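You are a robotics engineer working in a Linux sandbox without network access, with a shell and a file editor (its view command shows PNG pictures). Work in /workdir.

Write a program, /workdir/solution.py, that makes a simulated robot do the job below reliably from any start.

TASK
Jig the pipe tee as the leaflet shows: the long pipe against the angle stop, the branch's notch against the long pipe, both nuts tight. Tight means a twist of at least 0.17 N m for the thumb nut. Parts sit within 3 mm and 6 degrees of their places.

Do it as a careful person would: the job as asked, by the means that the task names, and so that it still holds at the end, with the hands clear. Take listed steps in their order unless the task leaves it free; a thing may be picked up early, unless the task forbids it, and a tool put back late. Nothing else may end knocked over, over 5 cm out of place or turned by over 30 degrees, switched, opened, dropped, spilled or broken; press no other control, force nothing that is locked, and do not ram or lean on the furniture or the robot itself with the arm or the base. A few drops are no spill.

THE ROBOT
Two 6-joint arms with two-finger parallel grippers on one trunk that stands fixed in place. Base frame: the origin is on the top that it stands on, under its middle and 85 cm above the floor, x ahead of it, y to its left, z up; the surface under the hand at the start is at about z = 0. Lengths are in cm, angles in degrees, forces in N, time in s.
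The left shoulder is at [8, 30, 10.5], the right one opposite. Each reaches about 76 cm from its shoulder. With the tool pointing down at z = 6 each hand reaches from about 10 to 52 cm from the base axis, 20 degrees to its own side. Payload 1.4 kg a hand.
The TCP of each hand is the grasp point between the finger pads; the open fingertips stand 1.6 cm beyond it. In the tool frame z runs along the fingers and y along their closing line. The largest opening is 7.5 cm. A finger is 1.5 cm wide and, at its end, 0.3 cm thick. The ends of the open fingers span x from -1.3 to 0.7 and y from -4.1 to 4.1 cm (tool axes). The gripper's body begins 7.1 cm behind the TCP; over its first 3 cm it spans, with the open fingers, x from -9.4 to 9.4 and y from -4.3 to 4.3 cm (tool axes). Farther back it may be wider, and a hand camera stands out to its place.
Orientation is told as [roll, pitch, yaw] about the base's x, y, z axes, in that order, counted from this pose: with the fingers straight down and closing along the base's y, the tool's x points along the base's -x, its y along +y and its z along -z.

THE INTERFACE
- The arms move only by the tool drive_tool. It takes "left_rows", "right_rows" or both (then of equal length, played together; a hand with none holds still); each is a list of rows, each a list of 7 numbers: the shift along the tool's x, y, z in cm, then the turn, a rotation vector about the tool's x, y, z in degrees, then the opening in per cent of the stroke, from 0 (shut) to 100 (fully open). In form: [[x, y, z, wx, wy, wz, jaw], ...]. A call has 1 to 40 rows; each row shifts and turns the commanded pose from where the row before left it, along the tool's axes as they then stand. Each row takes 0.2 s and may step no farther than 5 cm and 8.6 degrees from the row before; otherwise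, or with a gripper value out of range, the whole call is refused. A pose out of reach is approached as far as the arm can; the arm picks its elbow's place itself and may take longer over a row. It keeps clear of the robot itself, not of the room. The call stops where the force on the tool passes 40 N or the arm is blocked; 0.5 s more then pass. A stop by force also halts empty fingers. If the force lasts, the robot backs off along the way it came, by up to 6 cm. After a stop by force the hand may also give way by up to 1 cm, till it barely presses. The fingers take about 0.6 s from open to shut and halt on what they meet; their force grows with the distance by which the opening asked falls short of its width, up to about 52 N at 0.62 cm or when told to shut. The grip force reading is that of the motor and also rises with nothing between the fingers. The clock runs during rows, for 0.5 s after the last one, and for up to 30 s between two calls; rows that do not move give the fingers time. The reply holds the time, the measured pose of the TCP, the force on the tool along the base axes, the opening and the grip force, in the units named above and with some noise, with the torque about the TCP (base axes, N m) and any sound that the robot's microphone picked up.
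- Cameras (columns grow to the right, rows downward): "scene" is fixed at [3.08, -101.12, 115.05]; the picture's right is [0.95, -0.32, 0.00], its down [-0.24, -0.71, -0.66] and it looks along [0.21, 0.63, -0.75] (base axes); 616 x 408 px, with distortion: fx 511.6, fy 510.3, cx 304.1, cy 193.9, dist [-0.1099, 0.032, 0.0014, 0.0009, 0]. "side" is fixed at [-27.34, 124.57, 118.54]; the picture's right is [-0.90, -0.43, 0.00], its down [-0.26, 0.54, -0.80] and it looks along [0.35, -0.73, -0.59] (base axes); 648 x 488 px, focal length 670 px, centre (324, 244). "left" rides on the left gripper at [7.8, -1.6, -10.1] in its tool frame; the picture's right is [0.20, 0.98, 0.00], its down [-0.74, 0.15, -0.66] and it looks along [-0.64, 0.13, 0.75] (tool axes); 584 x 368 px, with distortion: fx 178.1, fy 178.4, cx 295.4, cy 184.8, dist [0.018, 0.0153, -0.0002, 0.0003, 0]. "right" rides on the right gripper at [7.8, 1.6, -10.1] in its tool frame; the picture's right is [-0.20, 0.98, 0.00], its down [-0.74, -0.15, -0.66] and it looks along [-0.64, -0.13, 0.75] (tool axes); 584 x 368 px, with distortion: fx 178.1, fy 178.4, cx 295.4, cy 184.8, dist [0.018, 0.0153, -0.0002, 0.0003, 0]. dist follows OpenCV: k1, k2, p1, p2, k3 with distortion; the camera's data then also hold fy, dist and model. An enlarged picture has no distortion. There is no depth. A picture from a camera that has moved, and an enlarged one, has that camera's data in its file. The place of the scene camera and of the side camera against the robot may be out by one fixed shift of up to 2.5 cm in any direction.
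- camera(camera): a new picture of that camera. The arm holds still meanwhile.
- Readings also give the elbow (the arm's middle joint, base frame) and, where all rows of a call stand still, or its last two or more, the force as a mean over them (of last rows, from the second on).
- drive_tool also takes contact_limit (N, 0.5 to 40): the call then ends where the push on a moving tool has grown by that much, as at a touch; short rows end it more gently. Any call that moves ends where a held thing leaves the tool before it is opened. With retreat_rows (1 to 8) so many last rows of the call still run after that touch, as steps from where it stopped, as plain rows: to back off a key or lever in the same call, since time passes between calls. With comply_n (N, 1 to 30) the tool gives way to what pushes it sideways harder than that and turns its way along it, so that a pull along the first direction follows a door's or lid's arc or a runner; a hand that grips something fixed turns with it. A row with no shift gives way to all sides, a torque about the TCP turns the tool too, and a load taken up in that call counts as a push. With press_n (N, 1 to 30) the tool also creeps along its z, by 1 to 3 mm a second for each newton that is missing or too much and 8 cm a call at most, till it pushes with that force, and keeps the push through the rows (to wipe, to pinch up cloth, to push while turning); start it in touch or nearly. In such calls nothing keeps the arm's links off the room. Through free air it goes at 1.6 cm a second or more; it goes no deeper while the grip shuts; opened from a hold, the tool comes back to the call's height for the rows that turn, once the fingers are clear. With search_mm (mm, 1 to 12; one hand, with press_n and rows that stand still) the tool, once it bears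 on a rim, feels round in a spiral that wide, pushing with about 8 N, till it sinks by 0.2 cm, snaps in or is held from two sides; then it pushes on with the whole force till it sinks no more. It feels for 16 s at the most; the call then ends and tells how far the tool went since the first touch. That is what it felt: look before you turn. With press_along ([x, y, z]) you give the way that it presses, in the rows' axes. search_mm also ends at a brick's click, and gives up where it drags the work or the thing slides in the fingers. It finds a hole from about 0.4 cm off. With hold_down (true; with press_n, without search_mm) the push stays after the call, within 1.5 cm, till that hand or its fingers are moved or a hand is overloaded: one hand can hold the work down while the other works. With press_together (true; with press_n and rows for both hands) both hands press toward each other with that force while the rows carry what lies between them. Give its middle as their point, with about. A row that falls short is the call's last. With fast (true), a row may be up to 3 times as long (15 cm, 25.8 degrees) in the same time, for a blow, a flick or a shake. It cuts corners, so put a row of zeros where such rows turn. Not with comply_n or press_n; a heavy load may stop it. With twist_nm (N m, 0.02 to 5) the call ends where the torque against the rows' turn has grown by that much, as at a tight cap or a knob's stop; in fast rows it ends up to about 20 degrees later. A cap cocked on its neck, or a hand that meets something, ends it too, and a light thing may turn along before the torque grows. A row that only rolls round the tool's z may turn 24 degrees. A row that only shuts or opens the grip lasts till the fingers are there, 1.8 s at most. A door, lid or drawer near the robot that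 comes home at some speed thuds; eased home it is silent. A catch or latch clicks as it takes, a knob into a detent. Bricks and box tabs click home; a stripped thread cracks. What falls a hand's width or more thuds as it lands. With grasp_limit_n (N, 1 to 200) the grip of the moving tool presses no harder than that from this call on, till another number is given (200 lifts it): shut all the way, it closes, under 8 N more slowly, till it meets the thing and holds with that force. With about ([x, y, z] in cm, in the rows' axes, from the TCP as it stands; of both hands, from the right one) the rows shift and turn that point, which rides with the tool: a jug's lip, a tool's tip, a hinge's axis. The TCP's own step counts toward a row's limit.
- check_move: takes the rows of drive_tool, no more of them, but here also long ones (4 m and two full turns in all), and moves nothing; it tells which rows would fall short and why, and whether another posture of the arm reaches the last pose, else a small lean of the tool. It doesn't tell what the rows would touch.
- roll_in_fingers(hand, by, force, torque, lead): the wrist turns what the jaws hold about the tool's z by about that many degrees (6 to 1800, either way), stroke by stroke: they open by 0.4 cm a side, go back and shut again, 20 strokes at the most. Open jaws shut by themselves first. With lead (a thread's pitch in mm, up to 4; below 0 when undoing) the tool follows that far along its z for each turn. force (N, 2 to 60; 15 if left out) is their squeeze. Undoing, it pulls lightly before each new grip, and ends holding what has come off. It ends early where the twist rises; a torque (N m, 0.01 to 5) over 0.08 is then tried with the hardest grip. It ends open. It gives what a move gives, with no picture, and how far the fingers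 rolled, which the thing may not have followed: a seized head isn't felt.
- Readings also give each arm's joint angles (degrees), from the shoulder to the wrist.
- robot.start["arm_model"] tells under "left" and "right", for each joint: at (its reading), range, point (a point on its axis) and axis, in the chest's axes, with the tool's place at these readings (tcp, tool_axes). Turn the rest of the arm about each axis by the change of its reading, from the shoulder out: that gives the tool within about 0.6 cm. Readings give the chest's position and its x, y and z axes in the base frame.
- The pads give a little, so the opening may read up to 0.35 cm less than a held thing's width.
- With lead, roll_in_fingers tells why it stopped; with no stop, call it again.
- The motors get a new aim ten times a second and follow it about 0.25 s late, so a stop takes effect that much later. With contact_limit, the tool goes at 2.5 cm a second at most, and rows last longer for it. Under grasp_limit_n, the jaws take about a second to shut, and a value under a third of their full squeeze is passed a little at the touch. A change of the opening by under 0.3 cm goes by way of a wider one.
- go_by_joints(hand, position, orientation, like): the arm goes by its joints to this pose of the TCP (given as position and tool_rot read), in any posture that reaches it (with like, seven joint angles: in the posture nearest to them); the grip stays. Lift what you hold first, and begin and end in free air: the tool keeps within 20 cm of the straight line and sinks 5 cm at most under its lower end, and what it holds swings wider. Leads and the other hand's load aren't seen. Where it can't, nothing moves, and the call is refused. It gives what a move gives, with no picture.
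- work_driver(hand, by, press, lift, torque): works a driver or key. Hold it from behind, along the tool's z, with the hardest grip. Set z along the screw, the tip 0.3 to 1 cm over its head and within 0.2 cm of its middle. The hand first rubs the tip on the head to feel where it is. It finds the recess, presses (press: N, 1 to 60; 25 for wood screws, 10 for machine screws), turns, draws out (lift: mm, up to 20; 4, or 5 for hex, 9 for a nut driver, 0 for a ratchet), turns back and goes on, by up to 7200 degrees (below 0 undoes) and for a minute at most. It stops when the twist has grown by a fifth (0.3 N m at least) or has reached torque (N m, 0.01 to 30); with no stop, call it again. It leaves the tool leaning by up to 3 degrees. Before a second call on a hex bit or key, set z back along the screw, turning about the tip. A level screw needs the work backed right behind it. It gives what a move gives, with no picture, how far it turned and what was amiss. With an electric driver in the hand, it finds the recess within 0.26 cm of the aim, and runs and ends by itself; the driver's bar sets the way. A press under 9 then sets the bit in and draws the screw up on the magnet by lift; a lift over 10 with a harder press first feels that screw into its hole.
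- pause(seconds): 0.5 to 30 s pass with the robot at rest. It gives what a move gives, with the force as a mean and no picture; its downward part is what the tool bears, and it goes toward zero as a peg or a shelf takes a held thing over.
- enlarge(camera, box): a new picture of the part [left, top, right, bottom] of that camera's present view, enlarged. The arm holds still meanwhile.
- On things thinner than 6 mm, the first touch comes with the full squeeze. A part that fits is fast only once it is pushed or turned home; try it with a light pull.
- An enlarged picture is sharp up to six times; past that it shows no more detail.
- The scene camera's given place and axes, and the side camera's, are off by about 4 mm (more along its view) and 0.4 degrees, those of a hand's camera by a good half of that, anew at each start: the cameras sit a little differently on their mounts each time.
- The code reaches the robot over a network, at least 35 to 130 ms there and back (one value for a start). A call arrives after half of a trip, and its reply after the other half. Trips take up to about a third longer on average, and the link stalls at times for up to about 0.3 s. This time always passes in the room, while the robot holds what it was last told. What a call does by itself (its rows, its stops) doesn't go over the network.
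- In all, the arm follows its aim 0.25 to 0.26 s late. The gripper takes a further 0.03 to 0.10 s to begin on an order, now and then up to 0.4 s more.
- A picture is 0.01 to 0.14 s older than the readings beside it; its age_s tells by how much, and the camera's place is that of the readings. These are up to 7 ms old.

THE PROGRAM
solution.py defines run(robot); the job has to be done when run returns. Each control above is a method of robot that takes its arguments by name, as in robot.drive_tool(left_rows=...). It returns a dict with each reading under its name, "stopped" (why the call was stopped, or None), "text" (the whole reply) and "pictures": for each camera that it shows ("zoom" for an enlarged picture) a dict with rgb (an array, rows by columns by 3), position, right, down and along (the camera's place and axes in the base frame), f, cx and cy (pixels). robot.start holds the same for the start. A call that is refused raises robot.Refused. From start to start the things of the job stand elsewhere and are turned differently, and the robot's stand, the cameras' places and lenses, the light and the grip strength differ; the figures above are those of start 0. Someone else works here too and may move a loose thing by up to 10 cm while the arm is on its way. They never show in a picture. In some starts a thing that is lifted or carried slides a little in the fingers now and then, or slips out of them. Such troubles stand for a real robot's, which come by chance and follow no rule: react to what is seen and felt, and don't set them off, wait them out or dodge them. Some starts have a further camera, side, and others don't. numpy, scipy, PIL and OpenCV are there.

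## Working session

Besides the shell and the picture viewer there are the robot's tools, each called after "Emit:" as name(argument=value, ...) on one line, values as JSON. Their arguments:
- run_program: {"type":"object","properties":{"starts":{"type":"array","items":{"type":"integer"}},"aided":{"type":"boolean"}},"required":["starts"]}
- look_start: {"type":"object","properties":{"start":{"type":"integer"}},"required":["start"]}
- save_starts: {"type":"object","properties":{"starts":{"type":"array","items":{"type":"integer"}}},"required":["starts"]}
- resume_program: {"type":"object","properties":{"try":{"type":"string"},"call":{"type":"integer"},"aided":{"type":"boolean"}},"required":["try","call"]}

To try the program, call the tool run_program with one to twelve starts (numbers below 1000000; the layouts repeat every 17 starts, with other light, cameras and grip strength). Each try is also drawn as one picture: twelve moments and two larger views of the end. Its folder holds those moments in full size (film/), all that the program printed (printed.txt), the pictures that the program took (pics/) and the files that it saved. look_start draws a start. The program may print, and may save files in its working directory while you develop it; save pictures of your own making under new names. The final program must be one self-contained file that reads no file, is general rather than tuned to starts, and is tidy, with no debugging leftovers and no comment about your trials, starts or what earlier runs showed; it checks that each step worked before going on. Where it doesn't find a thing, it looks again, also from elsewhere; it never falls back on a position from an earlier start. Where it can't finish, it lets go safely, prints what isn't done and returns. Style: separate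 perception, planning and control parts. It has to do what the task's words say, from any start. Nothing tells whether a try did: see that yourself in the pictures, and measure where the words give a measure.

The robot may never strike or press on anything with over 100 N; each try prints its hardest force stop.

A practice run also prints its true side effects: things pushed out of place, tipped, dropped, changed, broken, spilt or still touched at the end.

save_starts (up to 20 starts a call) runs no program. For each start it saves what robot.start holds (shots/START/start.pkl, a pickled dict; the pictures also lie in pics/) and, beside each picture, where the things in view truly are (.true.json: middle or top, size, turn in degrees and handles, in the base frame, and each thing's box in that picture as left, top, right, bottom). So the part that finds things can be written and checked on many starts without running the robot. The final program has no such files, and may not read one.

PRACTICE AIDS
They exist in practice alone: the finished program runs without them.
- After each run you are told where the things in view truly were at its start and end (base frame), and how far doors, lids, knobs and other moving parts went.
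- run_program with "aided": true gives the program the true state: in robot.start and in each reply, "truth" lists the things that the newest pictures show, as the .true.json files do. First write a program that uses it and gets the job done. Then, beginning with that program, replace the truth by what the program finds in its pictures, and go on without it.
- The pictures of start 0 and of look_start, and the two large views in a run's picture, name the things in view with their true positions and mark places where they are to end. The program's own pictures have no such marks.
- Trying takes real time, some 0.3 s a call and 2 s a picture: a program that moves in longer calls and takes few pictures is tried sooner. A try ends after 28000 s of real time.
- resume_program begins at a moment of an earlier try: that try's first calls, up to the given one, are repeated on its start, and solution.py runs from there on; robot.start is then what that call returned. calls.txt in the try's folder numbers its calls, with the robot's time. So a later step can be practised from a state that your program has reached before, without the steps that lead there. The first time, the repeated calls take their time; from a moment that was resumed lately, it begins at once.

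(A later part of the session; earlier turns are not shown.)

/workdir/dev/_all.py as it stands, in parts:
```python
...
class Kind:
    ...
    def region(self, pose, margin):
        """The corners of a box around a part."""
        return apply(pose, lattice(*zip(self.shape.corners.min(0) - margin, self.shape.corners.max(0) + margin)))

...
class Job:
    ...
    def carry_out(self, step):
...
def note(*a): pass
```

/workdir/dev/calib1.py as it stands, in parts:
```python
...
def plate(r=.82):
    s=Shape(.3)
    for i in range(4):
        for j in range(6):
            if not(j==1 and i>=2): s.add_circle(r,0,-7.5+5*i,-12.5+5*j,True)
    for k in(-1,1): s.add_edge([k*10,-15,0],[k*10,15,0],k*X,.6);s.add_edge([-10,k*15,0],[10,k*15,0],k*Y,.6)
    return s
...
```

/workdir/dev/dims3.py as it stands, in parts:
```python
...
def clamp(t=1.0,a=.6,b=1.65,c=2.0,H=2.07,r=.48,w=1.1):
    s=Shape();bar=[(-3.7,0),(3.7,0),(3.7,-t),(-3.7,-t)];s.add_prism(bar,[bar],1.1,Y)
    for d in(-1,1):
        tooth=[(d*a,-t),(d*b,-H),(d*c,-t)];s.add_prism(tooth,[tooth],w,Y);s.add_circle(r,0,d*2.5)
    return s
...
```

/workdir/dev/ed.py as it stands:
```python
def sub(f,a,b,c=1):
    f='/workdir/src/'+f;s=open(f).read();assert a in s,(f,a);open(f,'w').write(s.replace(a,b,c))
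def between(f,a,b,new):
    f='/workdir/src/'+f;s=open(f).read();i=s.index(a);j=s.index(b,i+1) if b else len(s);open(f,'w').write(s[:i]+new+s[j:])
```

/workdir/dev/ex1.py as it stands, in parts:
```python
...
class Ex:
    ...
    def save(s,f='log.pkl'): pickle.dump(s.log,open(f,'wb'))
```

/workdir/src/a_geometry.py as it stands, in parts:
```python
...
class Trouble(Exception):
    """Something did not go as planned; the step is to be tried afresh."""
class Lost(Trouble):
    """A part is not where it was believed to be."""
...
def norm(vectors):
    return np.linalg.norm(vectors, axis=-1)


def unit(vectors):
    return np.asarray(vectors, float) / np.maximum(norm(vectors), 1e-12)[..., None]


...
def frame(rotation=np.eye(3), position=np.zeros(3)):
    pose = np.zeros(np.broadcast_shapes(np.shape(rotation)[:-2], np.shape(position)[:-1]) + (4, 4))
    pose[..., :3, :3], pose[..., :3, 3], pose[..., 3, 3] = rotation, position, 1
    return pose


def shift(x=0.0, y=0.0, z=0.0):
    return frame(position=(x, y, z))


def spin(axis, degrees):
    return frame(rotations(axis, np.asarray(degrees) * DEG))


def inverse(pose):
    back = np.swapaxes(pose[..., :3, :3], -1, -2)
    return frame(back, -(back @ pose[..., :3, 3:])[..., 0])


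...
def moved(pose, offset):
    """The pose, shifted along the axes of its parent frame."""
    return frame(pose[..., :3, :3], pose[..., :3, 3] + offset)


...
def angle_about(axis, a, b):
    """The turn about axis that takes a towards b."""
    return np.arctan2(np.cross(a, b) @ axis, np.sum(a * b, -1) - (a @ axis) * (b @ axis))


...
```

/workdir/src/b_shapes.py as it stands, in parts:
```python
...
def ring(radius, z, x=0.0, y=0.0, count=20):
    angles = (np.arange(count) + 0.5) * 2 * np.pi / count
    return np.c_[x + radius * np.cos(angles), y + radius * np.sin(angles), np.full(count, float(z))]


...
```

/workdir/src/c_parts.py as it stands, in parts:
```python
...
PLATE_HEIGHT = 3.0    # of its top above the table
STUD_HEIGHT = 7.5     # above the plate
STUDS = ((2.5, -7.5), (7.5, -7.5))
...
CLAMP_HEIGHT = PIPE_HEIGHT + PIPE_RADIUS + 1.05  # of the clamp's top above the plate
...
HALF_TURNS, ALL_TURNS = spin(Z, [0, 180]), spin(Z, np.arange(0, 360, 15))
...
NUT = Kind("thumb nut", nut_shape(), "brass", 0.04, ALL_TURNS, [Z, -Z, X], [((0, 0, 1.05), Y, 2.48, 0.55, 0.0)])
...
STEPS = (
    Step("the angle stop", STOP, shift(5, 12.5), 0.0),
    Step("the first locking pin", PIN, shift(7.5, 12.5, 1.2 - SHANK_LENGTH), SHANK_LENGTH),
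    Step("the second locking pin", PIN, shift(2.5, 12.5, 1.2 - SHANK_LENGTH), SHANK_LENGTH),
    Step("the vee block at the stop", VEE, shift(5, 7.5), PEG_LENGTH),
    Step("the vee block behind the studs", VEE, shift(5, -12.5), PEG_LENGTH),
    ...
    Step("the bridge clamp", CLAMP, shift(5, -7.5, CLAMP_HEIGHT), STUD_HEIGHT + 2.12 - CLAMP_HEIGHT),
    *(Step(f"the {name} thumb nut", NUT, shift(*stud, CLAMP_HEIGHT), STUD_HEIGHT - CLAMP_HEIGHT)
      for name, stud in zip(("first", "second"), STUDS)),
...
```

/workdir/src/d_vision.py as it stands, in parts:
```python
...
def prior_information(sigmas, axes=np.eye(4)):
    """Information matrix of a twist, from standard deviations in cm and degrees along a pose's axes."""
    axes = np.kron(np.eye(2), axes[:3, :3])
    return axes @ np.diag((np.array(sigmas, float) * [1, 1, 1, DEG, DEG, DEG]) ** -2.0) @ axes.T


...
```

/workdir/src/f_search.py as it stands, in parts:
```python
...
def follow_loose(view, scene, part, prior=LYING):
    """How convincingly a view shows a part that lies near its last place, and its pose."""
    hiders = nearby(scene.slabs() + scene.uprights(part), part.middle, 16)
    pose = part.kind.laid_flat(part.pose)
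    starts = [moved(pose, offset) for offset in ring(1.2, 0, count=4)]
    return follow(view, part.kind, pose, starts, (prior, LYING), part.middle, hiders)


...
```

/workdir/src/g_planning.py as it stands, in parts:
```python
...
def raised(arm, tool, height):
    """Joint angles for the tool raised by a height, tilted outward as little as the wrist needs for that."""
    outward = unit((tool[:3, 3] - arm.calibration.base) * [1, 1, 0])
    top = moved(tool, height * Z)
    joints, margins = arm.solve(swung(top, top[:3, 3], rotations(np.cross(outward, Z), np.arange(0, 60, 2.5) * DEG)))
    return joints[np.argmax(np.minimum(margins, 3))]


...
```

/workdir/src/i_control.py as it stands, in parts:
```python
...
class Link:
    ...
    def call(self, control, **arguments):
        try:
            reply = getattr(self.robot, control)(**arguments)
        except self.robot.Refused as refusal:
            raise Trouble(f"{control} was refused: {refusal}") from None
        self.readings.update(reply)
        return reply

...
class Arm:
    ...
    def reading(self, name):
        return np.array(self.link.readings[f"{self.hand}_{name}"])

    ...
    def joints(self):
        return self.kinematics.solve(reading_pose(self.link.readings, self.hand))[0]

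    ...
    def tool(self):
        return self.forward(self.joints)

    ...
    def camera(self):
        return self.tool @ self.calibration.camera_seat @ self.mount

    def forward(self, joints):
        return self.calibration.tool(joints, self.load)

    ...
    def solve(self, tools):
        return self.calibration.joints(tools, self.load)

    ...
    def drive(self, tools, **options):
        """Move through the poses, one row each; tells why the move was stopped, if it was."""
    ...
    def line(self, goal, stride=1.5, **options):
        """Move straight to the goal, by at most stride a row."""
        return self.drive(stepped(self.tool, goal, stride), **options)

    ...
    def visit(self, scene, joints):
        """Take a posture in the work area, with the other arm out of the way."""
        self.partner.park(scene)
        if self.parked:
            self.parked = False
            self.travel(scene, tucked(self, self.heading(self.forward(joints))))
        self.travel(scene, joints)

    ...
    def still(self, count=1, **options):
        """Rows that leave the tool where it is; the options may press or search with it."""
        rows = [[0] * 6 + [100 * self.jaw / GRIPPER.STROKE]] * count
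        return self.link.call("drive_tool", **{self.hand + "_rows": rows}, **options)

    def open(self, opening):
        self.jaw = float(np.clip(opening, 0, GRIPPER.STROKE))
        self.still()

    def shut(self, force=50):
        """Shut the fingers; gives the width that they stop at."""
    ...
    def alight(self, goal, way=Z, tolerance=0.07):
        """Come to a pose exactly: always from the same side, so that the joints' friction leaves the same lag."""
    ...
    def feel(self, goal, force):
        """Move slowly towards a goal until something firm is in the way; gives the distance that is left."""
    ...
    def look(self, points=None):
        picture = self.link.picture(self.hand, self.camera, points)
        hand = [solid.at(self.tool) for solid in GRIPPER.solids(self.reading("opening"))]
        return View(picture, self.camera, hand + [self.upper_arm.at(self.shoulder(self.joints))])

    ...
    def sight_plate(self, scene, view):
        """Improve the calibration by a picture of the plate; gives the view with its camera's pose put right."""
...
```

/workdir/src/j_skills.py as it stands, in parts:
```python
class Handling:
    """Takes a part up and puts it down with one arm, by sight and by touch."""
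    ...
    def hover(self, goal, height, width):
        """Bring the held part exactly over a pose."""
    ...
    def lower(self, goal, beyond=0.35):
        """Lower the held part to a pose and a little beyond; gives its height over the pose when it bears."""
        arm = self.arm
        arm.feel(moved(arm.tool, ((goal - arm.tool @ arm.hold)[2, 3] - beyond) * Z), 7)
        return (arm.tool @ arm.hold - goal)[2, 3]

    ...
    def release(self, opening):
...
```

```bash
cd /workdir; r=$(ls runs | tail -1); W=700 dev/lg $r "alight\|plate \| sup \|err " | head -60
```

```text
[0 0s] 0 [30.38 1.13 105.11 72.34 92.49 -149.04]
[0 0s] 30 [25.56 0.04 106.26 72.3 92.32 176.14]
[0 0s] 60 [21.02 1.99 104.3 72.38 92.17 141.6 ]
[0 0s] 90 [18.4 6.23 99.75 72.81 92.08 108.98]
[0 0s] 120 [18.19 11.37 93.76 73.77 92.07 78.77]
[0 0s] 150 [20. 16.05 87.87 75.06 92.13 50.57]
[0 0s] 180 [23.11 19.2 83.67 76.15 92.23 23.68]
[0 0s] 210 [26.81 20.08 82.43 76.5 92.36 -2.61]
[0 0s] 240 [30.42 18.49 84.54 75.92 92.49 -29.01]
[0 0s] 270 [33.23 14.8 89.34 74.72 92.59 -56.19]
[0 0s] 300 [34.53 9.86 95.41 73.48 92.64 -84.89]
[0 0s] 330 [33.65 4.83 101.16 72.66 92.61 -115.77]
[2 686s] hover [-0.21 -0.29 -1.97 -0.42 0.24 0.73]
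[5 690s] hover [0.03 -0.04 -0.13 -0.13 -0.13 -0.14]
[6 692s] feel 1.64 [-1.4 -0.8 -1.7] True
[7 693s] feel 1.67 [-2.6 -1.5 -1.1] True
[7 693s] height 1.320631916763146
[8 693s] on [([37.4, -16.5, 8.2], 0.0, 1, {}), ([34.8, -16.5, 11.4], 115.0, 1, {})] q -2.756176737193137 off [-0.15 -0. 1.29] [0. -0.02 -0.01] [-2.6 -1.5 -1.1]
[8 693s] STATE on stud resume at 7
[9 700s] ['time_s: 699.5', 'fingers rolled: 60.0', 'strokes: 1']
[10 700s] rolled [([37.5, -16.5, 8.2], 0.0, 1, {})] q 50.36492320495181 off [-0.08 0.12 1.34] [0.01 0.01 -0.04] [-0.1 1. -0.1]
[11 703s] stopped: roll_in_fingers the jaws are shut, and hold nothing
[11 703s] ['time_s: 703.3', 'fingers rolled: 0.0', 'strokes: 0', 'stopped: the jaws are shut, and hold nothing']
[12 703s] rolled [([37.5, -16.5, 8.2], 0.0, 1, {})] q 50.527916786123214 off [0. 0.13 1.34] [0.01 0.02 -0.02] [0.2 -0.6 0.2]
[13 706s] stopped: roll_in_fingers the jaws are shut, and hold nothing
[13 706s] ['time_s: 705.6', 'fingers rolled: 0.0', 'strokes: 0', 'stopped: the jaws are shut, and hold nothing']
[14 706s] rolled [([37.5, -16.5, 8.2], 0.0, 1, {})] q 50.494209183196126 off [0. 0.13 1.34] [0.01 0. -0.03] [0. -0.5 -0.6]
[15 708s] stopped: roll_in_fingers the jaws are shut, and hold nothing
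[15 708s] ['time_s: 707.9', 'fingers rolled: 0.0', 'strokes: 0', 'stopped: the jaws are shut, and hold nothing']
[16 708s] rolled [([37.5, -16.5, 8.2], 0.0, 1, {})] q 50.488465097732565 off [0.01 0.13 1.34] [0. 0.03 0.02] [1.2 -1. -0.7]
[17 710s] stopped: roll_in_fingers the jaws are shut, and hold nothing
[17 710s] ['time_s: 710.2', 'fingers rolled: 0.0', 'strokes: 0', 'stopped: the jaws are shut, and hold nothing']
[18 710s] rolled [([37.5, -16.5, 8.2], 0.0, 1, {})] q 50.488465097732565 off [0.01 0.13 1.34] [-0.02 -0.03 -0.01] [-0.5 0.4 0.4]
[19 712s] stopped: roll_in_fingers the jaws are shut, and hold nothing
[19 712s] ['time_s: 712.5', 'fingers rolled: 0.0', 'strokes: 0', 'stopped: the jaws are shut, and hold nothing']
[20 712s] rolled [([37.5, -16.5, 8.2], 0.0, 1, {})] q 50.488465097732565 off [0.01 0.13 1.34] [-0.01 0.01 0. ] [-0.6 -0.1 0.1]
```

```bash
cd /workdir; cat > dev/t.py <<'E'
from ed import *
between('j_skills.py','    def insert(self','    def slide','''    def lower_at(self, goal, height):
        """Lift the held part off what it bears on, bring it over a pose, and lower it again."""
        arm = self.arm
        arm.line(moved(arm.tool, 0.4 * Z), 0.3)
        arm.alight(moved(goal, (height + 0.3) * Z) @ inverse(arm.hold), Z, 0.05)
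        return self.lower(goal)

    def gauge(self, excess):
        """The held part bears on something while it seems to be higher by an excess. The camera tells least along its
        line of sight, so that is where it has been misjudged."""
        arm = self.arm
        sight = unit(self.part.middle - arm.camera[:3, 3])
        if abs(excess) < 0.55:
            error = np.r_[sight[:2] * np.clip(excess / sight[2], -0.45, 0.45), excess]
            arm.hold = inverse(arm.tool) @ moved(arm.tool @ arm.hold, -error)
            note("gauge", error)

    def insert(self, goal, entry):
        """Lower the held part into its holes. If it lands on their rims, try around that place."""
        arm = self.arm
        along = unit((self.part.middle - arm.camera[:3, 3]) * [1, 1, 0])
        across = np.cross(Z, along)
        if self.kind is NUT:  # it sinks so little that the height of the stud's tip has to be felt first
            height = self.lower_at(moved(goal, 0.6 * across), entry + 0.2)
        else:
            height = self.lower(goal)
        tries = [(0, 0), (1, 0), (-1, 0), (0, 1), (0, -1), (2, 0), (-2, 0), (1, 1), (-1, -1), (1, -1), (-1, 1)]
        if height > 0.3 or self.kind is NUT:
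            self.gauge(height - entry)
            for ahead, aside in tries:
                note("lowered", height)
                height = self.lower_at(moved(goal, 0.16 * (ahead * along + aside * across)), min(height, entry + 0.2))
                if height < 0.3:
                    break
            else:
                raise Trouble(f"the {self.kind.name} does not go home")
        note("lowered", height)

''')
E
cd dev; python t.py; cat > x.py <<'E'
sc=job.scene;step=STEPS[9]
arm=[a for a in job.arms if a.held][0];part=arm.held
def truth(tag):
    arm.look(NUT.region(seat,2))
    log(tag,[(t['centre'],t['yaw'],t['tilt'],{k:v for k,v in t.items() if k not in('name','centre','yaw','tilt','box','size','foot_top_z')}) for t in L.get('truth',[]) if ('nut' in t['name'] or 'clamp' in t['name']) and t['centre'][2]>6],'q',arm.joints[5]/DEG,'off',(arm.tool@hold)[:3,3]-seat[:3,3],arm.reading('moment'),arm.reading('contact_force'))
h=Handling(arm,sc,part)
seat=min(sc.plate@step.seat@ALL_TURNS,key=lambda p:abs(arm.solve(p@inverse(arm.hold))[0][5]))
h.hover(seat,step.entry+0.5,2.48);h.insert(moved(seat,0.65*Z),step.entry-.65);hold=arm.hold;truth('on');save('on stud')
for i in range(6):
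    r=job.link.call('roll_in_fingers',hand=arm.hand,by=[60,300,720,1800,1800,360][i],lead=1.25,torque=0.3,force=20)
    log([l for l in r['text'].split('\n') if not l.startswith(('left','chest','right_'))]);truth('rolled')
    if r['stopped'] and 'nothing' in r['stopped']: break
E
```

```text
(no output)
```

Emit:
resume_program(try="018_start0", call=406, aided=true)

```text
start 0: the program ran to its end; ended at 1017 s after 33 calls; force stops 0; side effects: tee bridge is still touched; picture: runs/020_start0/film.png
truly, at the start (base frame, cm): vee block middle [41.0, 26.0, 3.0], turned -90.0 degrees; vee block middle [41.5, 33.7, 2.1], turned -176.0 degrees; vee block middle [29.0, 26.0, 3.0], turned -90.0 degrees; angle stop middle [22.6, 26.0, 4.4], turned -90.0 degrees; locking pin middle [38.7, 9.2, 2.8], turned -23.0 degrees; locking pin middle [19.1, 8.2, 2.8], turned -180.0 degrees; long pipe middle [33.4, -38.0, 3.3], turned -98.0 degrees; notched branch pipe middle [37.9, -48.2, 3.3], turned -98.0 degrees; bridge clamp middle [19.9, -47.8, 2.6], turned -66.0 degrees; thumb nut middle [26.1, 18.5, 2.9], turned -171.0 degrees; thumb nut middle [21.3, 18.8, 2.9], turned -147.0 degrees; tooling board middle [32.5, 21.5, 1.1], turned -90.0 degrees; pipe board middle [32.7, -43.0, 1.2], turned -98.0 degrees; hollow metal block middle [59.2, -20.9, 5.6], turned -90.0 degrees; fixture plate middle [32.5, -9.0, 5.3], turned -90.0 degrees; steel base plate middle [59.4, -20.8, 0.4], turned -90.0 degrees
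truly, at the end (base frame, cm): vee block middle [37.5, -1.5, 3.9], turned 0.0 degrees; vee block middle [37.5, -21.5, 3.9], turned -180.0 degrees; vee block middle [30.0, -9.0, 3.9], turned -90.0 degrees; angle stop middle [37.6, 3.2, 5.3], turned 0.0 degrees; locking pin middle [35.0, 3.5, 4.4], turned -11.0 degrees; locking pin middle [40.0, 3.5, 4.4], turned 14.0 degrees; long pipe middle [37.5, -11.2, 6.6], turned 0.0 degrees; notched branch pipe middle [30.6, -9.0, 6.6], turned -90.0 degrees; bridge clamp middle [37.5, -16.5, 8.2], turned 0.0 degrees; thumb nut middle [35.0, -16.5, 10.0], turned -156.0 degrees; thumb nut middle [21.3, 18.8, 2.9], turned -147.0 degrees; fixture plate middle [32.5, -9.0, 5.3], turned -90.0 degrees; emergency stop knob middle [9.0, 53.4, 8.2], slid to 0.0 (shut 0.0, open 0.7); axis far button middle [3.5, 61.2, 6.0], slid to -0.0 (shut 0.0, open 0.4); knurled fixture pin middle [55.0, -10.0, 0.9], turned -19.0 degrees; flat fixture stop middle [55.0, -7.2, 0.6], turned -90.0 degrees
truly, parts that move: emergency stop knob slides from 0 (shut) to 7 (open) mm: 0 at the start, 0 to 0 on the way, 0 at the end; axis far button slides from 0 (shut) to 4 (open) mm: -0 at the start, -0 to -0 on the way, -0 at the end; axis home button slides from 0 (shut) to 4 (open) mm: -0 at the start, -0 to -0 on the way, -0 at the end
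real 585.6510293483734 cpu 2.348617524
```

```bash
cd /workdir; r=$(ls runs | tail -1); W=500 dev/lg $r "alight\|plate \| sup \|err \|stopped: roll" | head -60
```

```text
[2 687s] hover [-0.14 -0.16 -1.87 -0.25 0.23 0.82]
[5 691s] hover [0.03 -0.05 -0.12 -0.14 -0.04 -0.5 ]
[11 700s] feel 1.01 [-2. -1.5 -1.1] True
[12 702s] feel 0.98 [-0.9 -1. -0.5] True
[12 702s] gauge [-0.07 -0.02 0.1 ]
[12 702s] lowered 0.6273473410975132
[16 707s] feel 0.90 [-1.9 -0.6 -0.1] True
[17 708s] feel 0.88 [-0.9 -1. -1.2] True
[17 708s] lowered 0.527808715374027
[19 711s] feel 0.31 [1.7 0.6 2.5] True
[20 712s] feel 0.25 [-1.1 0.1 5. ] False
[20 712s] lowered -0.09492395151206168
[21 712s] on [([37.4, -16.5, 8.2], 0.0, 1, {}), ([35.0, -16.5, 10.8], 115.0, 0, {})] q -2.606097023787982 off [0.1 -0. 0.56] [0.13 0.08 0.01] [-1.1 0.1 5. ]
[21 712s] STATE on stud resume at 20
[22 718s] ['time_s: 718.2', 'fingers rolled: 60.0', 'strokes: 1']
[23 718s] rolled [([37.5, -16.5, 8.2], 0.0, 1, {}), ([35.0, -16.5, 10.8], 55.0, 0, {})] q 50.29260207336469 off [-0.01 -0.05 0.5 ] [-0.02 -0.02 0.03] [-1.7 -0.3 -0.4]
[24 746s] ['time_s: 746.0', 'fingers rolled: 300.0', 'strokes: 3']
[25 746s] rolled [([37.5, -16.5, 8.2], 0.0, 1, {}), ([35.0, -16.5, 10.7], 116.0, 0, {})] q -3.882430626058275 off [0.18 0. -0.24] [0.02 0. -0.03] [1.7 0.4 0.5]
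[26 810s] ['time_s: 809.5', 'fingers rolled: 640.0', 'strokes: 5']
[27 810s] rolled [([37.5, -16.4, 8.2], 0.0, 0, {}), ([35.0, -16.5, 10.4], -163.0, 0, {})] q 85.38610189518107 off [0.05 0.08 -0.47] [-0.03 -0.01 -0.01] [-0.2 -0.3 -1.3]
[28 874s] ['time_s: 874.3', 'fingers rolled: 550.0', 'strokes: 4']
[29 874s] rolled [([37.6, -16.6, 8.2], -1.0, 1, {}), ([35.0, -16.5, 10.3], 16.0, 0, {})] q 108.34255504483771 off [-0.29 0.21 -0.78] [0.01 0.01 -0.01] [0.6 0.7 0.2]
[30 943s] ['time_s: 943.4', 'fingers rolled: 520.0', 'strokes: 4']
[31 943s] rolled [([37.5, -16.5, 8.2], 0.0, 0, {}), ([35.0, -16.5, 10.1], -156.0, 0, {})] q 99.38067558867006 off [-0.2 -0.11 -0.66] [-0.03 0.01 0.03] [1.1 0.3 0.3]
[32 1017s] ['time_s: 1016.8', 'fingers rolled: 360.0', 'strokes: 4']
[33 1017s] rolled [([37.5, -16.5, 8.2], 0.0, 3, {}), ([35.0, -16.5, 10.0], -156.0, 0, {})] q -66.83056088274327 off [-0.21 -0.22 -0.71] [-0.01 0. -0.03] [-1.6 0.2 0.2]
```

```bash
cd /workdir; cat > dev/t.py <<'E'
from ed import *
sub('c_parts.py','STUD_HEIGHT = 7.5     # above the plate','STUD_HEIGHT = 7.6     # above the plate\nTHREAD_HEIGHT = 7.0   # where a nut comes to rest on a stud before it is turned\nLEAD = 0.125          # of the thread')
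sub('c_parts.py','shift(*stud, CLAMP_HEIGHT), STUD_HEIGHT - CLAMP_HEIGHT)','shift(*stud, THREAD_HEIGHT), STUD_HEIGHT - THREAD_HEIGHT)')
sub('j_skills.py','abs(excess) < 0.55','abs(excess) < 0.35')
open('/workdir/src/j_skills.py','a').write('''

class Screwing:
    """Turns a nut that sits on its stud, stroke by stroke, with the hand upright over it."""

    GRASP = moved(frame(TOOL_DOWN), 2.1 * Z)  # in the nut's frame
    OPENING = 4.0
    STEP = 7.5  # degrees a row

    def __init__(self, arms, scene, nut):
        self.scene, self.nut = scene, nut
        self.foot = moved(scene.plate @ nut.step.seat, (CLAMP_HEIGHT - THREAD_HEIGHT) * Z)  # where it meets the clamp
        self.arm = max(arms, key=lambda arm: min(np.ptp(self.sweep(arm)), 170) + 40 * (not arm.parked))
        self.first, self.last = self.sweep(self.arm)

    @property
    def height(self):
        """Of the nut above the clamp."""
        return (self.nut.pose - self.foot)[2, 3]

    def tool(self, angle, lift=0.0):
        """The hand's pose at the nut, turned clockwise by so many degrees."""
        return moved(self.foot, (max(self.height, 0) + lift) * Z) @ spin(Z, -np.asarray(angle)) @ self.GRASP

    def angle(self, near):
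        turn = -angle_about(Z, self.tool(near)[:3, 0], self.arm.tool[:3, 0]) / DEG
        return near + turn

    def sweep(self, arm):
        """The widest range of angles through which an arm can turn over the nut."""
        angles = np.arange(0, 720, 3.0)
        free = np.minimum(*(arm.solve(self.tool(angles, lift))[1] for lift in (0.0, 2.5))) > 6
        labels, count = ndimage.label(free)
        if not count:
            return 0.0, 0.0
        widest = angles[labels == 1 + np.argmax(np.bincount(labels)[1:])]
        return widest[0], widest[-1]

    def measure(self):
        """Look how far down the nut has come."""
        arm = self.arm
        view = arm.look(np.r_[NUT.region(self.nut.pose, 1.0), ring(8, PLATE_HEIGHT, *self.foot[:2, 3], count=8)])
        view = arm.sight_plate(self.scene, view) or view
        merit, pose = follow_loose(view, self.scene, self.nut, prior_information((0.03, 0.03, 0.3, 0.3, 0.3, 0.3)))
        if merit < Handling.CONVINCING - 0.1 or norm((pose - self.foot)[:2, 3]) > 1.0:
            raise Lost(self.nut)
        note("nut height", self.height, (pose - self.foot)[2, 3])
        return (pose - self.foot)[2, 3]

    def approach(self):
        arm, middle = self.arm, (self.first + self.last) / 2
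        if self.last - self.first < 45:
            raise Trouble("no hand can turn the nut")
        arm.visit(self.scene, raised(arm, self.tool(middle, 2.2), 1.0))
        arm.open(self.OPENING)
        self.measure()
        arm.alight(self.tool(middle, 1.8), Z, 0.1)
        if arm.feel(self.tool(middle), 7) > 0.3:
            raise Trouble("the fingers met something on their way around the nut")
        self.at = middle

    def swing(self, goal, step, sink=0.0, **options):
        """Turn the hand to an angle; tells whether that was stopped."""
        count = int(np.ceil(abs(goal - self.at) / step)) + 1
        angles = np.linspace(self.at, goal, count + 1)[1:]
        stopped = self.arm.drive(moved(self.tool(angles), -np.outer(np.linspace(0, sink, count), Z)), **options)
        self.at = self.angle(goal if not stopped else (self.at + goal) / 2)
        return bool(stopped)

    def stroke(self, most, grip, twist, step):
        """Take the nut afresh and turn it by up to so many degrees; gives how far, and whether it resisted."""
        arm = self.arm
        if self.at > max(self.last - most, self.first) + 5:
            self.swing(max(self.last - most, self.first), self.STEP)
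        if abs(arm.shut(grip) - 2.45) > 0.4:
            raise Trouble("the fingers did not close on the nut as they should")
        start, goal = self.at, min(self.at + most, self.last)
        resisted = self.swing(goal, step, 0.05 + LEAD * (goal - start) / 360, twist_nm=twist)
        note("stroke", "%.0f" % (self.at - start), resisted, arm.reading("moment"), arm.reading("contact_force"), (arm.tool - self.tool(self.at))[:3, 3], arm.reading("opening"))
        self.nut.pose = moved(self.nut.pose, -LEAD * (self.at - start) / 360 * Z)
        arm.open(self.OPENING)
        return self.at - start, resisted

    def leave(self):
        self.arm.line(moved(self.arm.tool, 2.5 * Z), 0.6)
''')
E
cd dev; python t.py; cat > x.py <<'E'
sc=job.scene;step=STEPS[9]
arm=[a for a in job.arms if a.held][0];part=arm.held
def truth(tag):
    arm.look(NUT.region(seat,2))
    log(tag,[(t['centre'],t['yaw'],t['tilt']) for t in L.get('truth',[]) if ('nut' in t['name'] or 'clamp' in t['name']) and t['centre'][2]>6],'off',(arm.tool@hold)[:3,3]-seat[:3,3])
h=Handling(arm,sc,part)
seat=min(sc.plate@step.seat@ALL_TURNS,key=lambda p:abs(arm.solve(p@inverse(arm.hold))[0][5]))
h.hover(seat,step.entry+0.5,2.48);hold=arm.hold
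for off in ((.25,0),(0,.25),(-.25,0),(0,-.3)):
    ht=h.lower_at(moved(seat,np.r_[off,0]),.9);truth('landed %.2f'%ht)
    r=arm.still(2, press_n=10, search_mm=4, press_along=list(-arm.tool[2, :3]));log([l for l in r['text'].split('\n') if 'since' in l]);truth('searched')
    arm.line(moved(arm.tool,.8*Z),.3)
h.hover(seat,step.entry+0.5,2.48);h.insert(seat,step.entry);h.release(4);part.pose,part.step=seat,step;truth('released');save('nut1 on')
s=Screwing(job.workers,sc,part);log(s.arm.hand,s.first,s.last);s.approach()
while s.height>0.01:
    s.stroke(s.height/LEAD*360,15,0.15,7.5);truth('h %.2f'%s.height)
s.measure();s.leave();s.measure();save('nut1 down')
E
```

```text
(no output)
```

Emit:
resume_program(try="018_start0", call=406, aided=true)

```text
start 0: the program ran to its end; ended at 1129 s after 269 calls; force stops 0; side effects: none; picture: runs/021_start0/film.png
truly, at the start (base frame, cm): vee block middle [41.0, 26.0, 3.0], turned -90.0 degrees; vee block middle [41.5, 33.7, 2.1], turned -176.0 degrees; vee block middle [29.0, 26.0, 3.0], turned -90.0 degrees; angle stop middle [22.6, 26.0, 4.4], turned -90.0 degrees; locking pin middle [38.7, 9.2, 2.8], turned -23.0 degrees; locking pin middle [19.1, 8.2, 2.8], turned -180.0 degrees; long pipe middle [33.4, -38.0, 3.3], turned -98.0 degrees; notched branch pipe middle [37.9, -48.2, 3.3], turned -98.0 degrees; bridge clamp middle [19.9, -47.8, 2.6], turned -66.0 degrees; thumb nut middle [26.1, 18.5, 2.9], turned -171.0 degrees; thumb nut middle [21.3, 18.8, 2.9], turned -147.0 degrees; tooling board middle [32.5, 21.5, 1.1], turned -90.0 degrees; pipe board middle [32.7, -43.0, 1.2], turned -98.0 degrees; hollow metal block middle [59.2, -20.9, 5.6], turned -90.0 degrees; fixture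 plate middle [32.5, -9.0, 5.3], turned -90.0 degrees; steel base plate middle [59.4, -20.8, 0.4], turned -90.0 degrees
truly, at the end (base frame, cm): vee block middle [37.5, -1.5, 3.9], turned 0.0 degrees; vee block middle [37.5, -21.5, 3.9], turned -180.0 degrees; vee block middle [30.0, -9.0, 3.9], turned -90.0 degrees; angle stop middle [37.6, 3.2, 5.3], turned 0.0 degrees; locking pin middle [35.0, 3.5, 4.4], turned -11.0 degrees; locking pin middle [40.0, 3.5, 4.4], turned 15.0 degrees; long pipe middle [37.5, -11.2, 6.6], turned 0.0 degrees; notched branch pipe middle [30.6, -9.0, 6.6], turned -90.0 degrees; bridge clamp middle [37.5, -16.5, 8.2], turned 0.0 degrees; thumb nut middle [35.0, -16.5, 10.1], turned -17.0 degrees; fixture plate middle [32.5, -9.0, 5.3], turned -90.0 degrees; emergency stop knob middle [9.0, 53.4, 8.2], slid to 0.0 (shut 0.0, open 0.7); axis far button middle [3.5, 61.2, 6.0], slid to -0.0 (shut 0.0, open 0.4); knurled fixture pin middle [55.0, -10.0, 0.9], turned -19.0 degrees; flat fixture stop middle [55.0, -7.2, 0.6], turned -90.0 degrees; axis home button middle [3.5, 66.2, 6.0], slid to -0.0 (shut 0.0, open 0.4)
truly, parts that move: emergency stop knob slides from 0 (shut) to 7 (open) mm: 0 at the start, 0 to 0 on the way, 0 at the end; axis far button slides from 0 (shut) to 4 (open) mm: -0 at the start, -0 to -0 on the way, -0 at the end; axis home button slides from 0 (shut) to 4 (open) mm: -0 at the start, -0 to -0 on the way, -0 at the end
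real 1077.539293050766 cpu 7.566105748
```

```bash
cd /workdir; r=$(ls runs | tail -1); W=200 dev/lg $r "alight\|plate \| sup \|err \|feel" | head -90
```

```text
[2 687s] hover [-0.15 -0.17 -1.88 -0.38 0.19 0.66]
[5 691s] hover [0.06 -0.07 -0.14 -0.1 -0.21 -0.25]
[11 699s] landed 0.55 [([37.4, -16.5, 8.2], 0.0, 1), ([35.2, -16.5, 11.3], 115.0, 1)] off [0.24 0.01 0.55]
[12 709s] stopped: drive_tool stopped in row 2 (right hand): it sank and bears again, or is held from two sides; the commanded pose is now the measured one
[12 709s] ['the right tool went since the first touch: [-0.2, 0.0, -0.54]']
[13 709s] searched [([37.5, -16.5, 8.2], 0.0, 1), ([35.0, -16.5, 10.8], 116.0, 0)] off [0.03 -0.03 0.01]
[20 717s] landed 0.59 [([37.5, -16.5, 8.2], 0.0, 1), ([35.0, -16.2, 11.4], 115.0, 2)] off [0.02 0.21 0.59]
[21 735s] ['the right tool went since the first touch: [0.01, 0.02, -0.01]']
[22 735s] searched [([37.5, -16.5, 8.2], 0.0, 1), ([34.9, -16.2, 11.3], 114.0, 1)] off [0.01 0.26 0.51]
[31 747s] landed 0.55 [([37.5, -16.5, 8.2], 0.0, 1), ([34.7, -16.5, 11.3], 115.0, 2)] off [-0.26 0.06 0.55]
[32 764s] ['the right tool went since the first touch: [0.0, 0.03, 0.0]']
[33 764s] searched [([37.5, -16.5, 8.2], 0.0, 0), ([34.6, -16.5, 11.3], 115.0, 0)] off [-0.29 0.07 0.49]
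[40 773s] landed 0.55 [([37.5, -16.5, 8.2], 0.0, 0), ([34.9, -16.8, 11.3], 115.0, 1)] off [-0.08 -0.34 0.55]
[41 790s] ['the right tool went since the first touch: [-0.01, 0.03, 0.01]']
[42 790s] searched [([37.5, -16.5, 8.2], 0.0, 0), ([34.8, -16.8, 11.3], 115.0, 1)] off [-0.08 -0.29 0.48]
[45 793s] hover [-0.04 0.1 -1.7 -1.46 2.31 -0.14]
[48 797s] hover [0.08 -0.03 -0.02 -0.17 0.22 -0.03]
[53 804s] gauge [-0.14 -0.03 0.23]
[53 804s] lowered 0.8291482516671049
[59 814s] lowered 0.03556591450874613
[63 817s] released [([37.5, -16.5, 8.2], 0.0, 0), ([35.0, -16.5, 10.8], 115.0, 0)] off [-0.04 -0.05 1.92]
[63 817s] STATE nut1 on resume at 62
[63 817s] right 216.0 276.0
[66 821s] nut height 0.6820501474013341 0.7638733968512881
[72 832s] stroke 59 False [0. 0.03 0.02] [-1.6 -2.3 0. ] [0.05 0.06 -0.09] 2.43
[74 833s] h 0.66 [([37.5, -16.5, 8.2], 0.0, 0), ([35.0, -16.5, 10.8], 56.0, 0)] off [0.13 -0.01 0.01]
[78 841s] stroke 59 False [0.01 -0.08 0.02] [-1.4 -1. -0.3] [0.07 0.12 -0.02] 2.43
[80 842s] h 0.64 [([37.5, -16.5, 8.2], 0.0, 0), ([35.0, -16.5, 10.8], -2.0, 0)] off [0.14 0.03 0.01]
[84 850s] stroke 59 False [0.04 0.01 0.05] [0.6 0.5 2.1] [0.03 0.02 -0.1 ] 2.43
[86 851s] h 0.62 [([37.5, -16.5, 8.2], 0.0, 0), ([35.0, -16.5, 10.7], -60.0, 0)] off [-0.04 -0.04 -0.17]
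[90 859s] stroke 59 False [0.01 0.01 0.04] [-0.7 -0.2 -0.1] [-0.03 -0.05 -0.01] 2.42
[92 860s] h 0.60 [([37.5, -16.5, 8.2], 0.0, 0), ([35.0, -16.5, 10.7], -117.0, 0)] off [-0.02 -0.13 -0.08]
[96 869s] stroke 59 False [-0.05 0.13 0.06] [-0.5 -1. -0.7] [0.06 0.02 -0.1 ] 2.37
[98 870s] h 0.58 [([37.5, -16.5, 8.2], 0.0, 0), ([35.0, -16.5, 10.7], -172.0, 0)] off [0.15 -0.05 -0.06]
[102 878s] stroke 59 False [-0.07 -0.02 0.03] [-0.3 1.9 2.5] [0.07 0.03 -0.02] 2.38
[104 879s] h 0.56 [([37.5, -16.5, 8.2], 0.0, 0), ([35.0, -16.5, 10.7], 130.0, 0)] off [0.15 0.02 -0.08]
[108 887s] stroke 59 False [0.06 0.06 0.05] [-1.7 -2.2 0.3] [0.04 -0.07 -0.07] 2.38
[110 888s] h 0.54 [([37.5, -16.5, 8.2], 0.0, 0), ([35.0, -16.5, 10.7], 71.0, 0)] off [0.03 -0.12 -0.15]
[114 897s] stroke 58 False [-0.05 0.05 0.02] [-1.7 0.1 -0.3] [0.04 0.07 -0.01] 2.38
[116 898s] h 0.52 [([37.5, -16.5, 8.2], 0.0, 0), ([35.0, -16.5, 10.6], 12.0, 0)] off [0.05 0.02 -0.12]
[120 906s] stroke 59 False [-0.04 -0.06 0.06] [-1.3 -1.5 0. ] [0.02 -0.05 -0.08] 2.38
[122 907s] h 0.50 [([37.5, -16.5, 8.2], 0.0, 0), ([35.0, -16.5, 10.6], -48.0, 0)] off [0.03 -0.14 -0.21]
[126 915s] stroke 59 False [-0.01 -0.01 0.01] [-1.6 -0.9 0.6] [0.06 0.07 0.02] 2.38
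[128 916s] h 0.48 [([37.5, -16.5, 8.2], 0.0, 0), ([35.0, -16.5, 10.6], -107.0, 0)] off [0.07 -0.03 -0.17]
[132 924s] stroke 59 False [-0.02 0.06 0.04] [-0.1 0. -0.5] [0.04 -0.06 -0.08] 2.38
[134 925s] h 0.46 [([37.5, -16.5, 8.2], 0.0, 0), ([35.0, -16.5, 10.6], -167.0, 0)] off [0.1 -0.06 -0.2 ]
[138 933s] stroke 59 False [0.03 -0.04 0.05] [-2.4 -0.9 0.9] [0.07 0.04 -0.02] 2.38
[140 934s] h 0.44 [([37.5, -16.5, 8.2], 0.0, 0), ([35.0, -16.5, 10.6], 134.0, 0)] off [0.09 -0.06 -0.24]
[144 942s] stroke 58 False [0.03 0.08 0.05] [-1.2 -0.3 1.1] [0.07 0.02 -0.08] 2.38
[146 943s] h 0.42 [([37.5, -16.5, 8.2], 0.0, 0), ([35.0, -16.5, 10.5], 74.0, 0)] off [0.12 -0.04 -0.26]
[150 951s] stroke 58 False [-0.01 0.06 0.03] [-0.4 0.2 -0.1] [0.05 -0.01 -0.09] 2.4
[152 952s] h 0.40 [([37.5, -16.5, 8.2], 0.0, 0), ([35.0, -16.5, 10.5], 16.0, 0)] off [0.05 -0.1 -0.33]
[156 960s] stroke 59 False [-0.02 -0.07 0.04] [-2.4 -1.7 0.5] [0.04 0.04 -0.05] 2.42
[158 961s] h 0.38 [([37.5, -16.5, 8.2], 0.0, 0), ([35.0, -16.5, 10.5], -44.0, 0)] off [0.05 -0.07 -0.37]
[162 969s] stroke 59 False [-0.06 -0.09 0.02] [-3.1 -0.1 0.4] [0.06 0.03 0.01] 2.42
[164 970s] h 0.36 [([37.5, -16.5, 8.2], 0.0, 0), ([35.0, -16.5, 10.5], -103.0, 0)] off [0.08 -0.03 -0.34]
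[168 978s] stroke 59 False [-0.06 -0.02 0.03] [-1.5 -0.5 0.4] [0.06 0. -0.04] 2.42
[170 979s] h 0.34 [([37.5, -16.5, 8.2], 0.0, 0), ([35.0, -16.5, 10.4], -161.0, 0)] off [0.05 -0.09 -0.35]
[174 987s] stroke 58 False [0.03 -0.06 0.06] [-1.4 -1.4 0.4] [0. -0.04 -0.04] 2.43
[176 988s] h 0.31 [([37.5, -16.5, 8.2], 0.0, 0), ([35.0, -16.5, 10.4], 141.0, 0)] off [0.07 -0.07 -0.33]
[180 996s] stroke 59 False [-0.01 -0.13 0.05] [-2.2 -2.1 0.1] [0.07 0.05 -0.09] 2.43
[182 998s] h 0.29 [([37.5, -16.5, 8.2], 0.0, 0), ([35.0, -16.5, 10.4], 82.0, 0)] off [0.07 -0.02 -0.45]
[186 1006s] stroke 59 False [-0.05 0.04 0.03] [-2.2 -0.3 0.7] [0.05 -0.03 -0.05] 2.43
[188 1006s] h 0.27 [([37.5, -16.5, 8.2], 0.0, 0), ([35.0, -16.5, 10.4], 24.0, 0)] off [0.06 -0.03 -0.39]
[192 1015s] stroke 59 False [-0.02 -0.08 0.03] [-2.4 -1.1 0.8] [0.1 -0.04 -0.05] 2.43
[194 1016s] h 0.25 [([37.5, -16.5, 8.2], 0.0, 0), ([35.0, -16.5, 10.4], -35.0, 0)] off [0.04 -0. -0.55]
[198 1024s] stroke 59 False [-0.02 0.13 0.05] [-1.1 -1.4 0.4] [0.05 -0. 0.01] 2.42
[200 1025s] h 0.23 [([37.5, -16.5, 8.2], 0.0, 0), ([35.0, -16.5, 10.3], -93.0, 0)] off [0.08 -0.08 -0.42]
[204 1033s] stroke 59 False [0.01 0.09 0.04] [-1.2 -1.1 0.4] [0.07 0.01 -0.08] 2.43
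[206 1034s] h 0.21 [([37.5, -16.5, 8.2], 0.0, 0), ([35.0, -16.5, 10.3], -150.0, 0)] off [0.19 0.02 -0.48]
[210 1043s] stroke 58 False [-0.05 0.12 0.06] [-0.3 0.3 1.5] [0.04 0.02 -0.04] 2.4
[212 1044s] h 0.19 [([37.5, -16.5, 8.2], 0.0, 0), ([35.0, -16.5, 10.3], 153.0, 0)] off [0.05 -0.09 -0.49]
[216 1052s] stroke 59 False [-0.06 0.1 0.02] [1.1 0.8 -0.8] [0.06 -0.03 -0.04] 2.38
[218 1053s] h 0.17 [([37.5, -16.5, 8.2], 0.0, 0), ([35.0, -16.5, 10.3], 98.0, 0)] off [0.17 -0.06 -0.42]
[222 1061s] stroke 59 False [-0.04 0.07 0.03] [-1.5 -0.4 -0.6] [0.06 0.07 -0.09] 2.38
[224 1062s] h 0.15 [([37.5, -16.5, 8.2], 0.0, 0), ([35.0, -16.5, 10.3], 40.0, 0)] off [0.13 -0.09 -0.5 ]
[228 1070s] stroke 59 False [-0.07 -0.01 0.04] [-1.9 -0.4 -0.2] [0.05 0.04 -0.05] 2.38
[230 1071s] h 0.13 [([37.5, -16.5, 8.2], 0.0, 0), ([35.0, -16.5, 10.2], -19.0, 0)] off [0.08 -0.05 -0.53]
[234 1079s] stroke 59 False [-0.04 -0.07 0.03] [-2. 0.2 0.3] [0.02 -0.04 -0.1 ] 2.38
[236 1080s] h 0.11 [([37.5, -16.5, 8.2], 0.0, 0), ([35.0, -16.5, 10.2], -79.0, 0)] off [-0. -0.04 -0.63]
[240 1088s] stroke 59 False [0. 0.08 0.06] [-0.5 -0.5 1.6] [0.05 -0.01 -0.01] 2.38
[242 1089s] h 0.09 [([37.5, -16.5, 8.2], 0.0, 0), ([35.0, -16.5, 10.2], -138.0, 0)] off [0.01 -0.09 -0.66]
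[246 1097s] stroke 58 False [0.03 0.07 0.02] [0.7 -1.2 0. ] [0.06 0. -0.08] 2.38
[248 1098s] h 0.07 [([37.5, -16.5, 8.2], 0.0, 0), ([35.0, -16.5, 10.2], 163.0, 0)] off [0.12 -0.05 -0.63]
[252 1107s] stroke 58 False [0.01 -0.05 0.06] [-1.6 -0.6 -0.3] [0.04 -0.01 -0.04] 2.38
[254 1108s] h 0.05 [([37.5, -16.5, 8.2], 0.0, 0), ([35.0, -16.5, 10.2], 103.0, 0)] off [0.07 -0.1 -0.68]
[258 1116s] stroke 59 False [0.01 0.07 0.08] [-1.1 -1.4 0. ] [0.06 0.19 -0.07] 2.38
[260 1117s] h 0.03 [([37.5, -16.5, 8.2], 0.0, 0), ([35.0, -16.5, 10.1], 43.0, 0)] off [0.1 0.08 -0.68]
[264 1125s] stroke 58 False [-0.04 0.09 0.02] [-1.7 -1.2 0.4] [0.04 -0.05 -0. ] 2.38
[266 1126s] h 0.01 [([37.5, -16.5, 8.2], 0.0, 0), ([35.0, -16.5, 10.1], -17.0, 0)] off [0.15 -0.09 -0.69]
```

```bash
cd /workdir; cat > dev/t.py <<'E'
from ed import *
sub('j_skills.py','free = np.minimum(*(arm.solve(self.tool(angles, lift))[1] for lift in (0.0, 2.5))) > 6','free = arm.solve(self.tool(angles))[1] > 4')
between('j_skills.py','        arm, middle = self.arm, (self.first','        if self.last - self.first < 45','''        arm, angles = self.arm, np.linspace(self.first, self.last, 20)
        middle = angles[np.argmax(arm.solve(self.tool(angles, 1.5))[1])]
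''')
sub('j_skills.py','raised(arm, self.tool(middle, 2.2), 1.0)','raised(arm, self.tool(middle, 1.6), 1.5)')
sub('j_skills.py','self.tool(middle, 1.8), Z, 0.1)','self.tool(middle, 1.4), Z, 0.1)')
sub('j_skills.py','''        self.arm.line(moved(self.arm.tool, 2.5 * Z), 0.6)''','''        self.arm.line(self.arm.forward(raised(self.arm, self.arm.tool, 2.5)), 0.6)''')
E
cd dev; python t.py; cat > x.py <<'E'
sc=job.scene;step=STEPS[10]
job.carry_out(step);save('nut2 on')
part=[p for p in sc.parts if p.step is step][0]
def truth(tag):
    s.arm.look(NUT.region(s.foot,2))
    log(tag,[(t['centre'][2],t['yaw'],t['tilt']) for t in L.get('truth',[]) if ('nut' in t['name'] or 'clamp' in t['name']) and t['centre'][2]>6])
s=Screwing(job.workers,sc,part);log(s.arm.hand,s.first,s.last);s.approach()
while s.height>0.07: s.stroke((s.height-0.06)/LEAD*360,15,0.15,7.5)
truth('near');save('nut2 near');pickle_at=s.at;log('at',s.at)
arm=s.arm
for k in range(2):
    s.swing(s.first,7.5);arm.shut(50);done=False
    while s.at<s.last-15:
        st=s.swing(s.at+15,4.0,0.0,twist_nm=0.3);r=arm.still(3)
        log('%.0f'%s.at,st,arm.reading('moment'),arm.reading('contact_force'),[l for l in r['text'].split('\n') if 'sound' in l or 'heard' in l])
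        if arm.reading('moment')[2]>0.12: truth('')
        if st or abs(arm.reading('moment')[2])>0.45: done=True;break
    truth('end');arm.open(4.0)
    if done: break
E
tail -4 ../runs/021_start0/calls.txt; ls ../runs/021_start0/*.pkl
```

```text
672 1126.2 s enlarge
673 1126.4 s enlarge
674 1128.5 s drive_tool
675 1128.6 s enlarge
../runs/021_start0/out.pkl
../runs/021_start0/state_1128.50.pkl
../runs/021_start0/state_817.00.pkl
```

Emit:
resume_program(try="021_start0", call=674, aided=true)

```text
start 0: the program ran to its end; ended at 1480 s after 167 calls; force stops 0; side effects: none; picture: runs/022_start0/film.png
truly, at the start (base frame, cm): vee block middle [41.0, 26.0, 3.0], turned -90.0 degrees; vee block middle [41.5, 33.7, 2.1], turned -176.0 degrees; vee block middle [29.0, 26.0, 3.0], turned -90.0 degrees; angle stop middle [22.6, 26.0, 4.4], turned -90.0 degrees; locking pin middle [38.7, 9.2, 2.8], turned -23.0 degrees; locking pin middle [19.1, 8.2, 2.8], turned -180.0 degrees; long pipe middle [33.4, -38.0, 3.3], turned -98.0 degrees; notched branch pipe middle [37.9, -48.2, 3.3], turned -98.0 degrees; bridge clamp middle [19.9, -47.8, 2.6], turned -66.0 degrees; thumb nut middle [26.1, 18.5, 2.9], turned -171.0 degrees; thumb nut middle [21.3, 18.8, 2.9], turned -147.0 degrees; tooling board middle [32.5, 21.5, 1.1], turned -90.0 degrees; pipe board middle [32.7, -43.0, 1.2], turned -98.0 degrees; hollow metal block middle [59.2, -20.9, 5.6], turned -90.0 degrees; fixture plate middle [32.5, -9.0, 5.3], turned -90.0 degrees; steel base plate middle [59.4, -20.8, 0.4], turned -90.0 degrees
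truly, at the end (base frame, cm): vee block middle [37.5, -1.5, 3.9], turned 0.0 degrees; vee block middle [37.5, -21.5, 3.9], turned -180.0 degrees; vee block middle [30.0, -9.0, 3.9], turned -90.0 degrees; angle stop middle [37.6, 3.2, 5.3], turned 0.0 degrees; locking pin middle [35.0, 3.5, 4.4], turned -11.0 degrees; locking pin middle [40.0, 3.5, 4.4], turned 15.0 degrees; long pipe middle [37.5, -11.2, 6.6], turned 0.0 degrees; notched branch pipe middle [30.6, -9.0, 6.6], turned -90.0 degrees; bridge clamp middle [37.5, -16.5, 8.2], turned 0.0 degrees; thumb nut middle [35.0, -16.5, 10.1], turned -17.0 degrees; thumb nut middle [40.0, -16.5, 10.0], turned 57.0 degrees; fixture plate middle [32.5, -9.0, 5.3], turned -90.0 degrees; emergency stop knob middle [9.0, 53.4, 8.2], slid to 0.0 (shut 0.0, open 0.7); knurled fixture pin middle [55.0, -10.0, 0.9], turned -19.0 degrees; hollow metal block middle [59.2, -20.9, 5.6], turned -90.0 degrees; flat fixture stop middle [55.0, -7.2, 0.6], turned -90.0 degrees
truly, parts that move: emergency stop knob slides from 0 (shut) to 7 (open) mm: 0 at the start, 0 to 0 on the way, 0 at the end; axis far button slides from 0 (shut) to 4 (open) mm: -0 at the start, -0 to -0 on the way, -0 at the end; axis home button slides from 0 (shut) to 4 (open) mm: -0 at the start, -0 to -0 on the way, -0 at the end
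real 789.9702439308167 cpu 8.758128444
```

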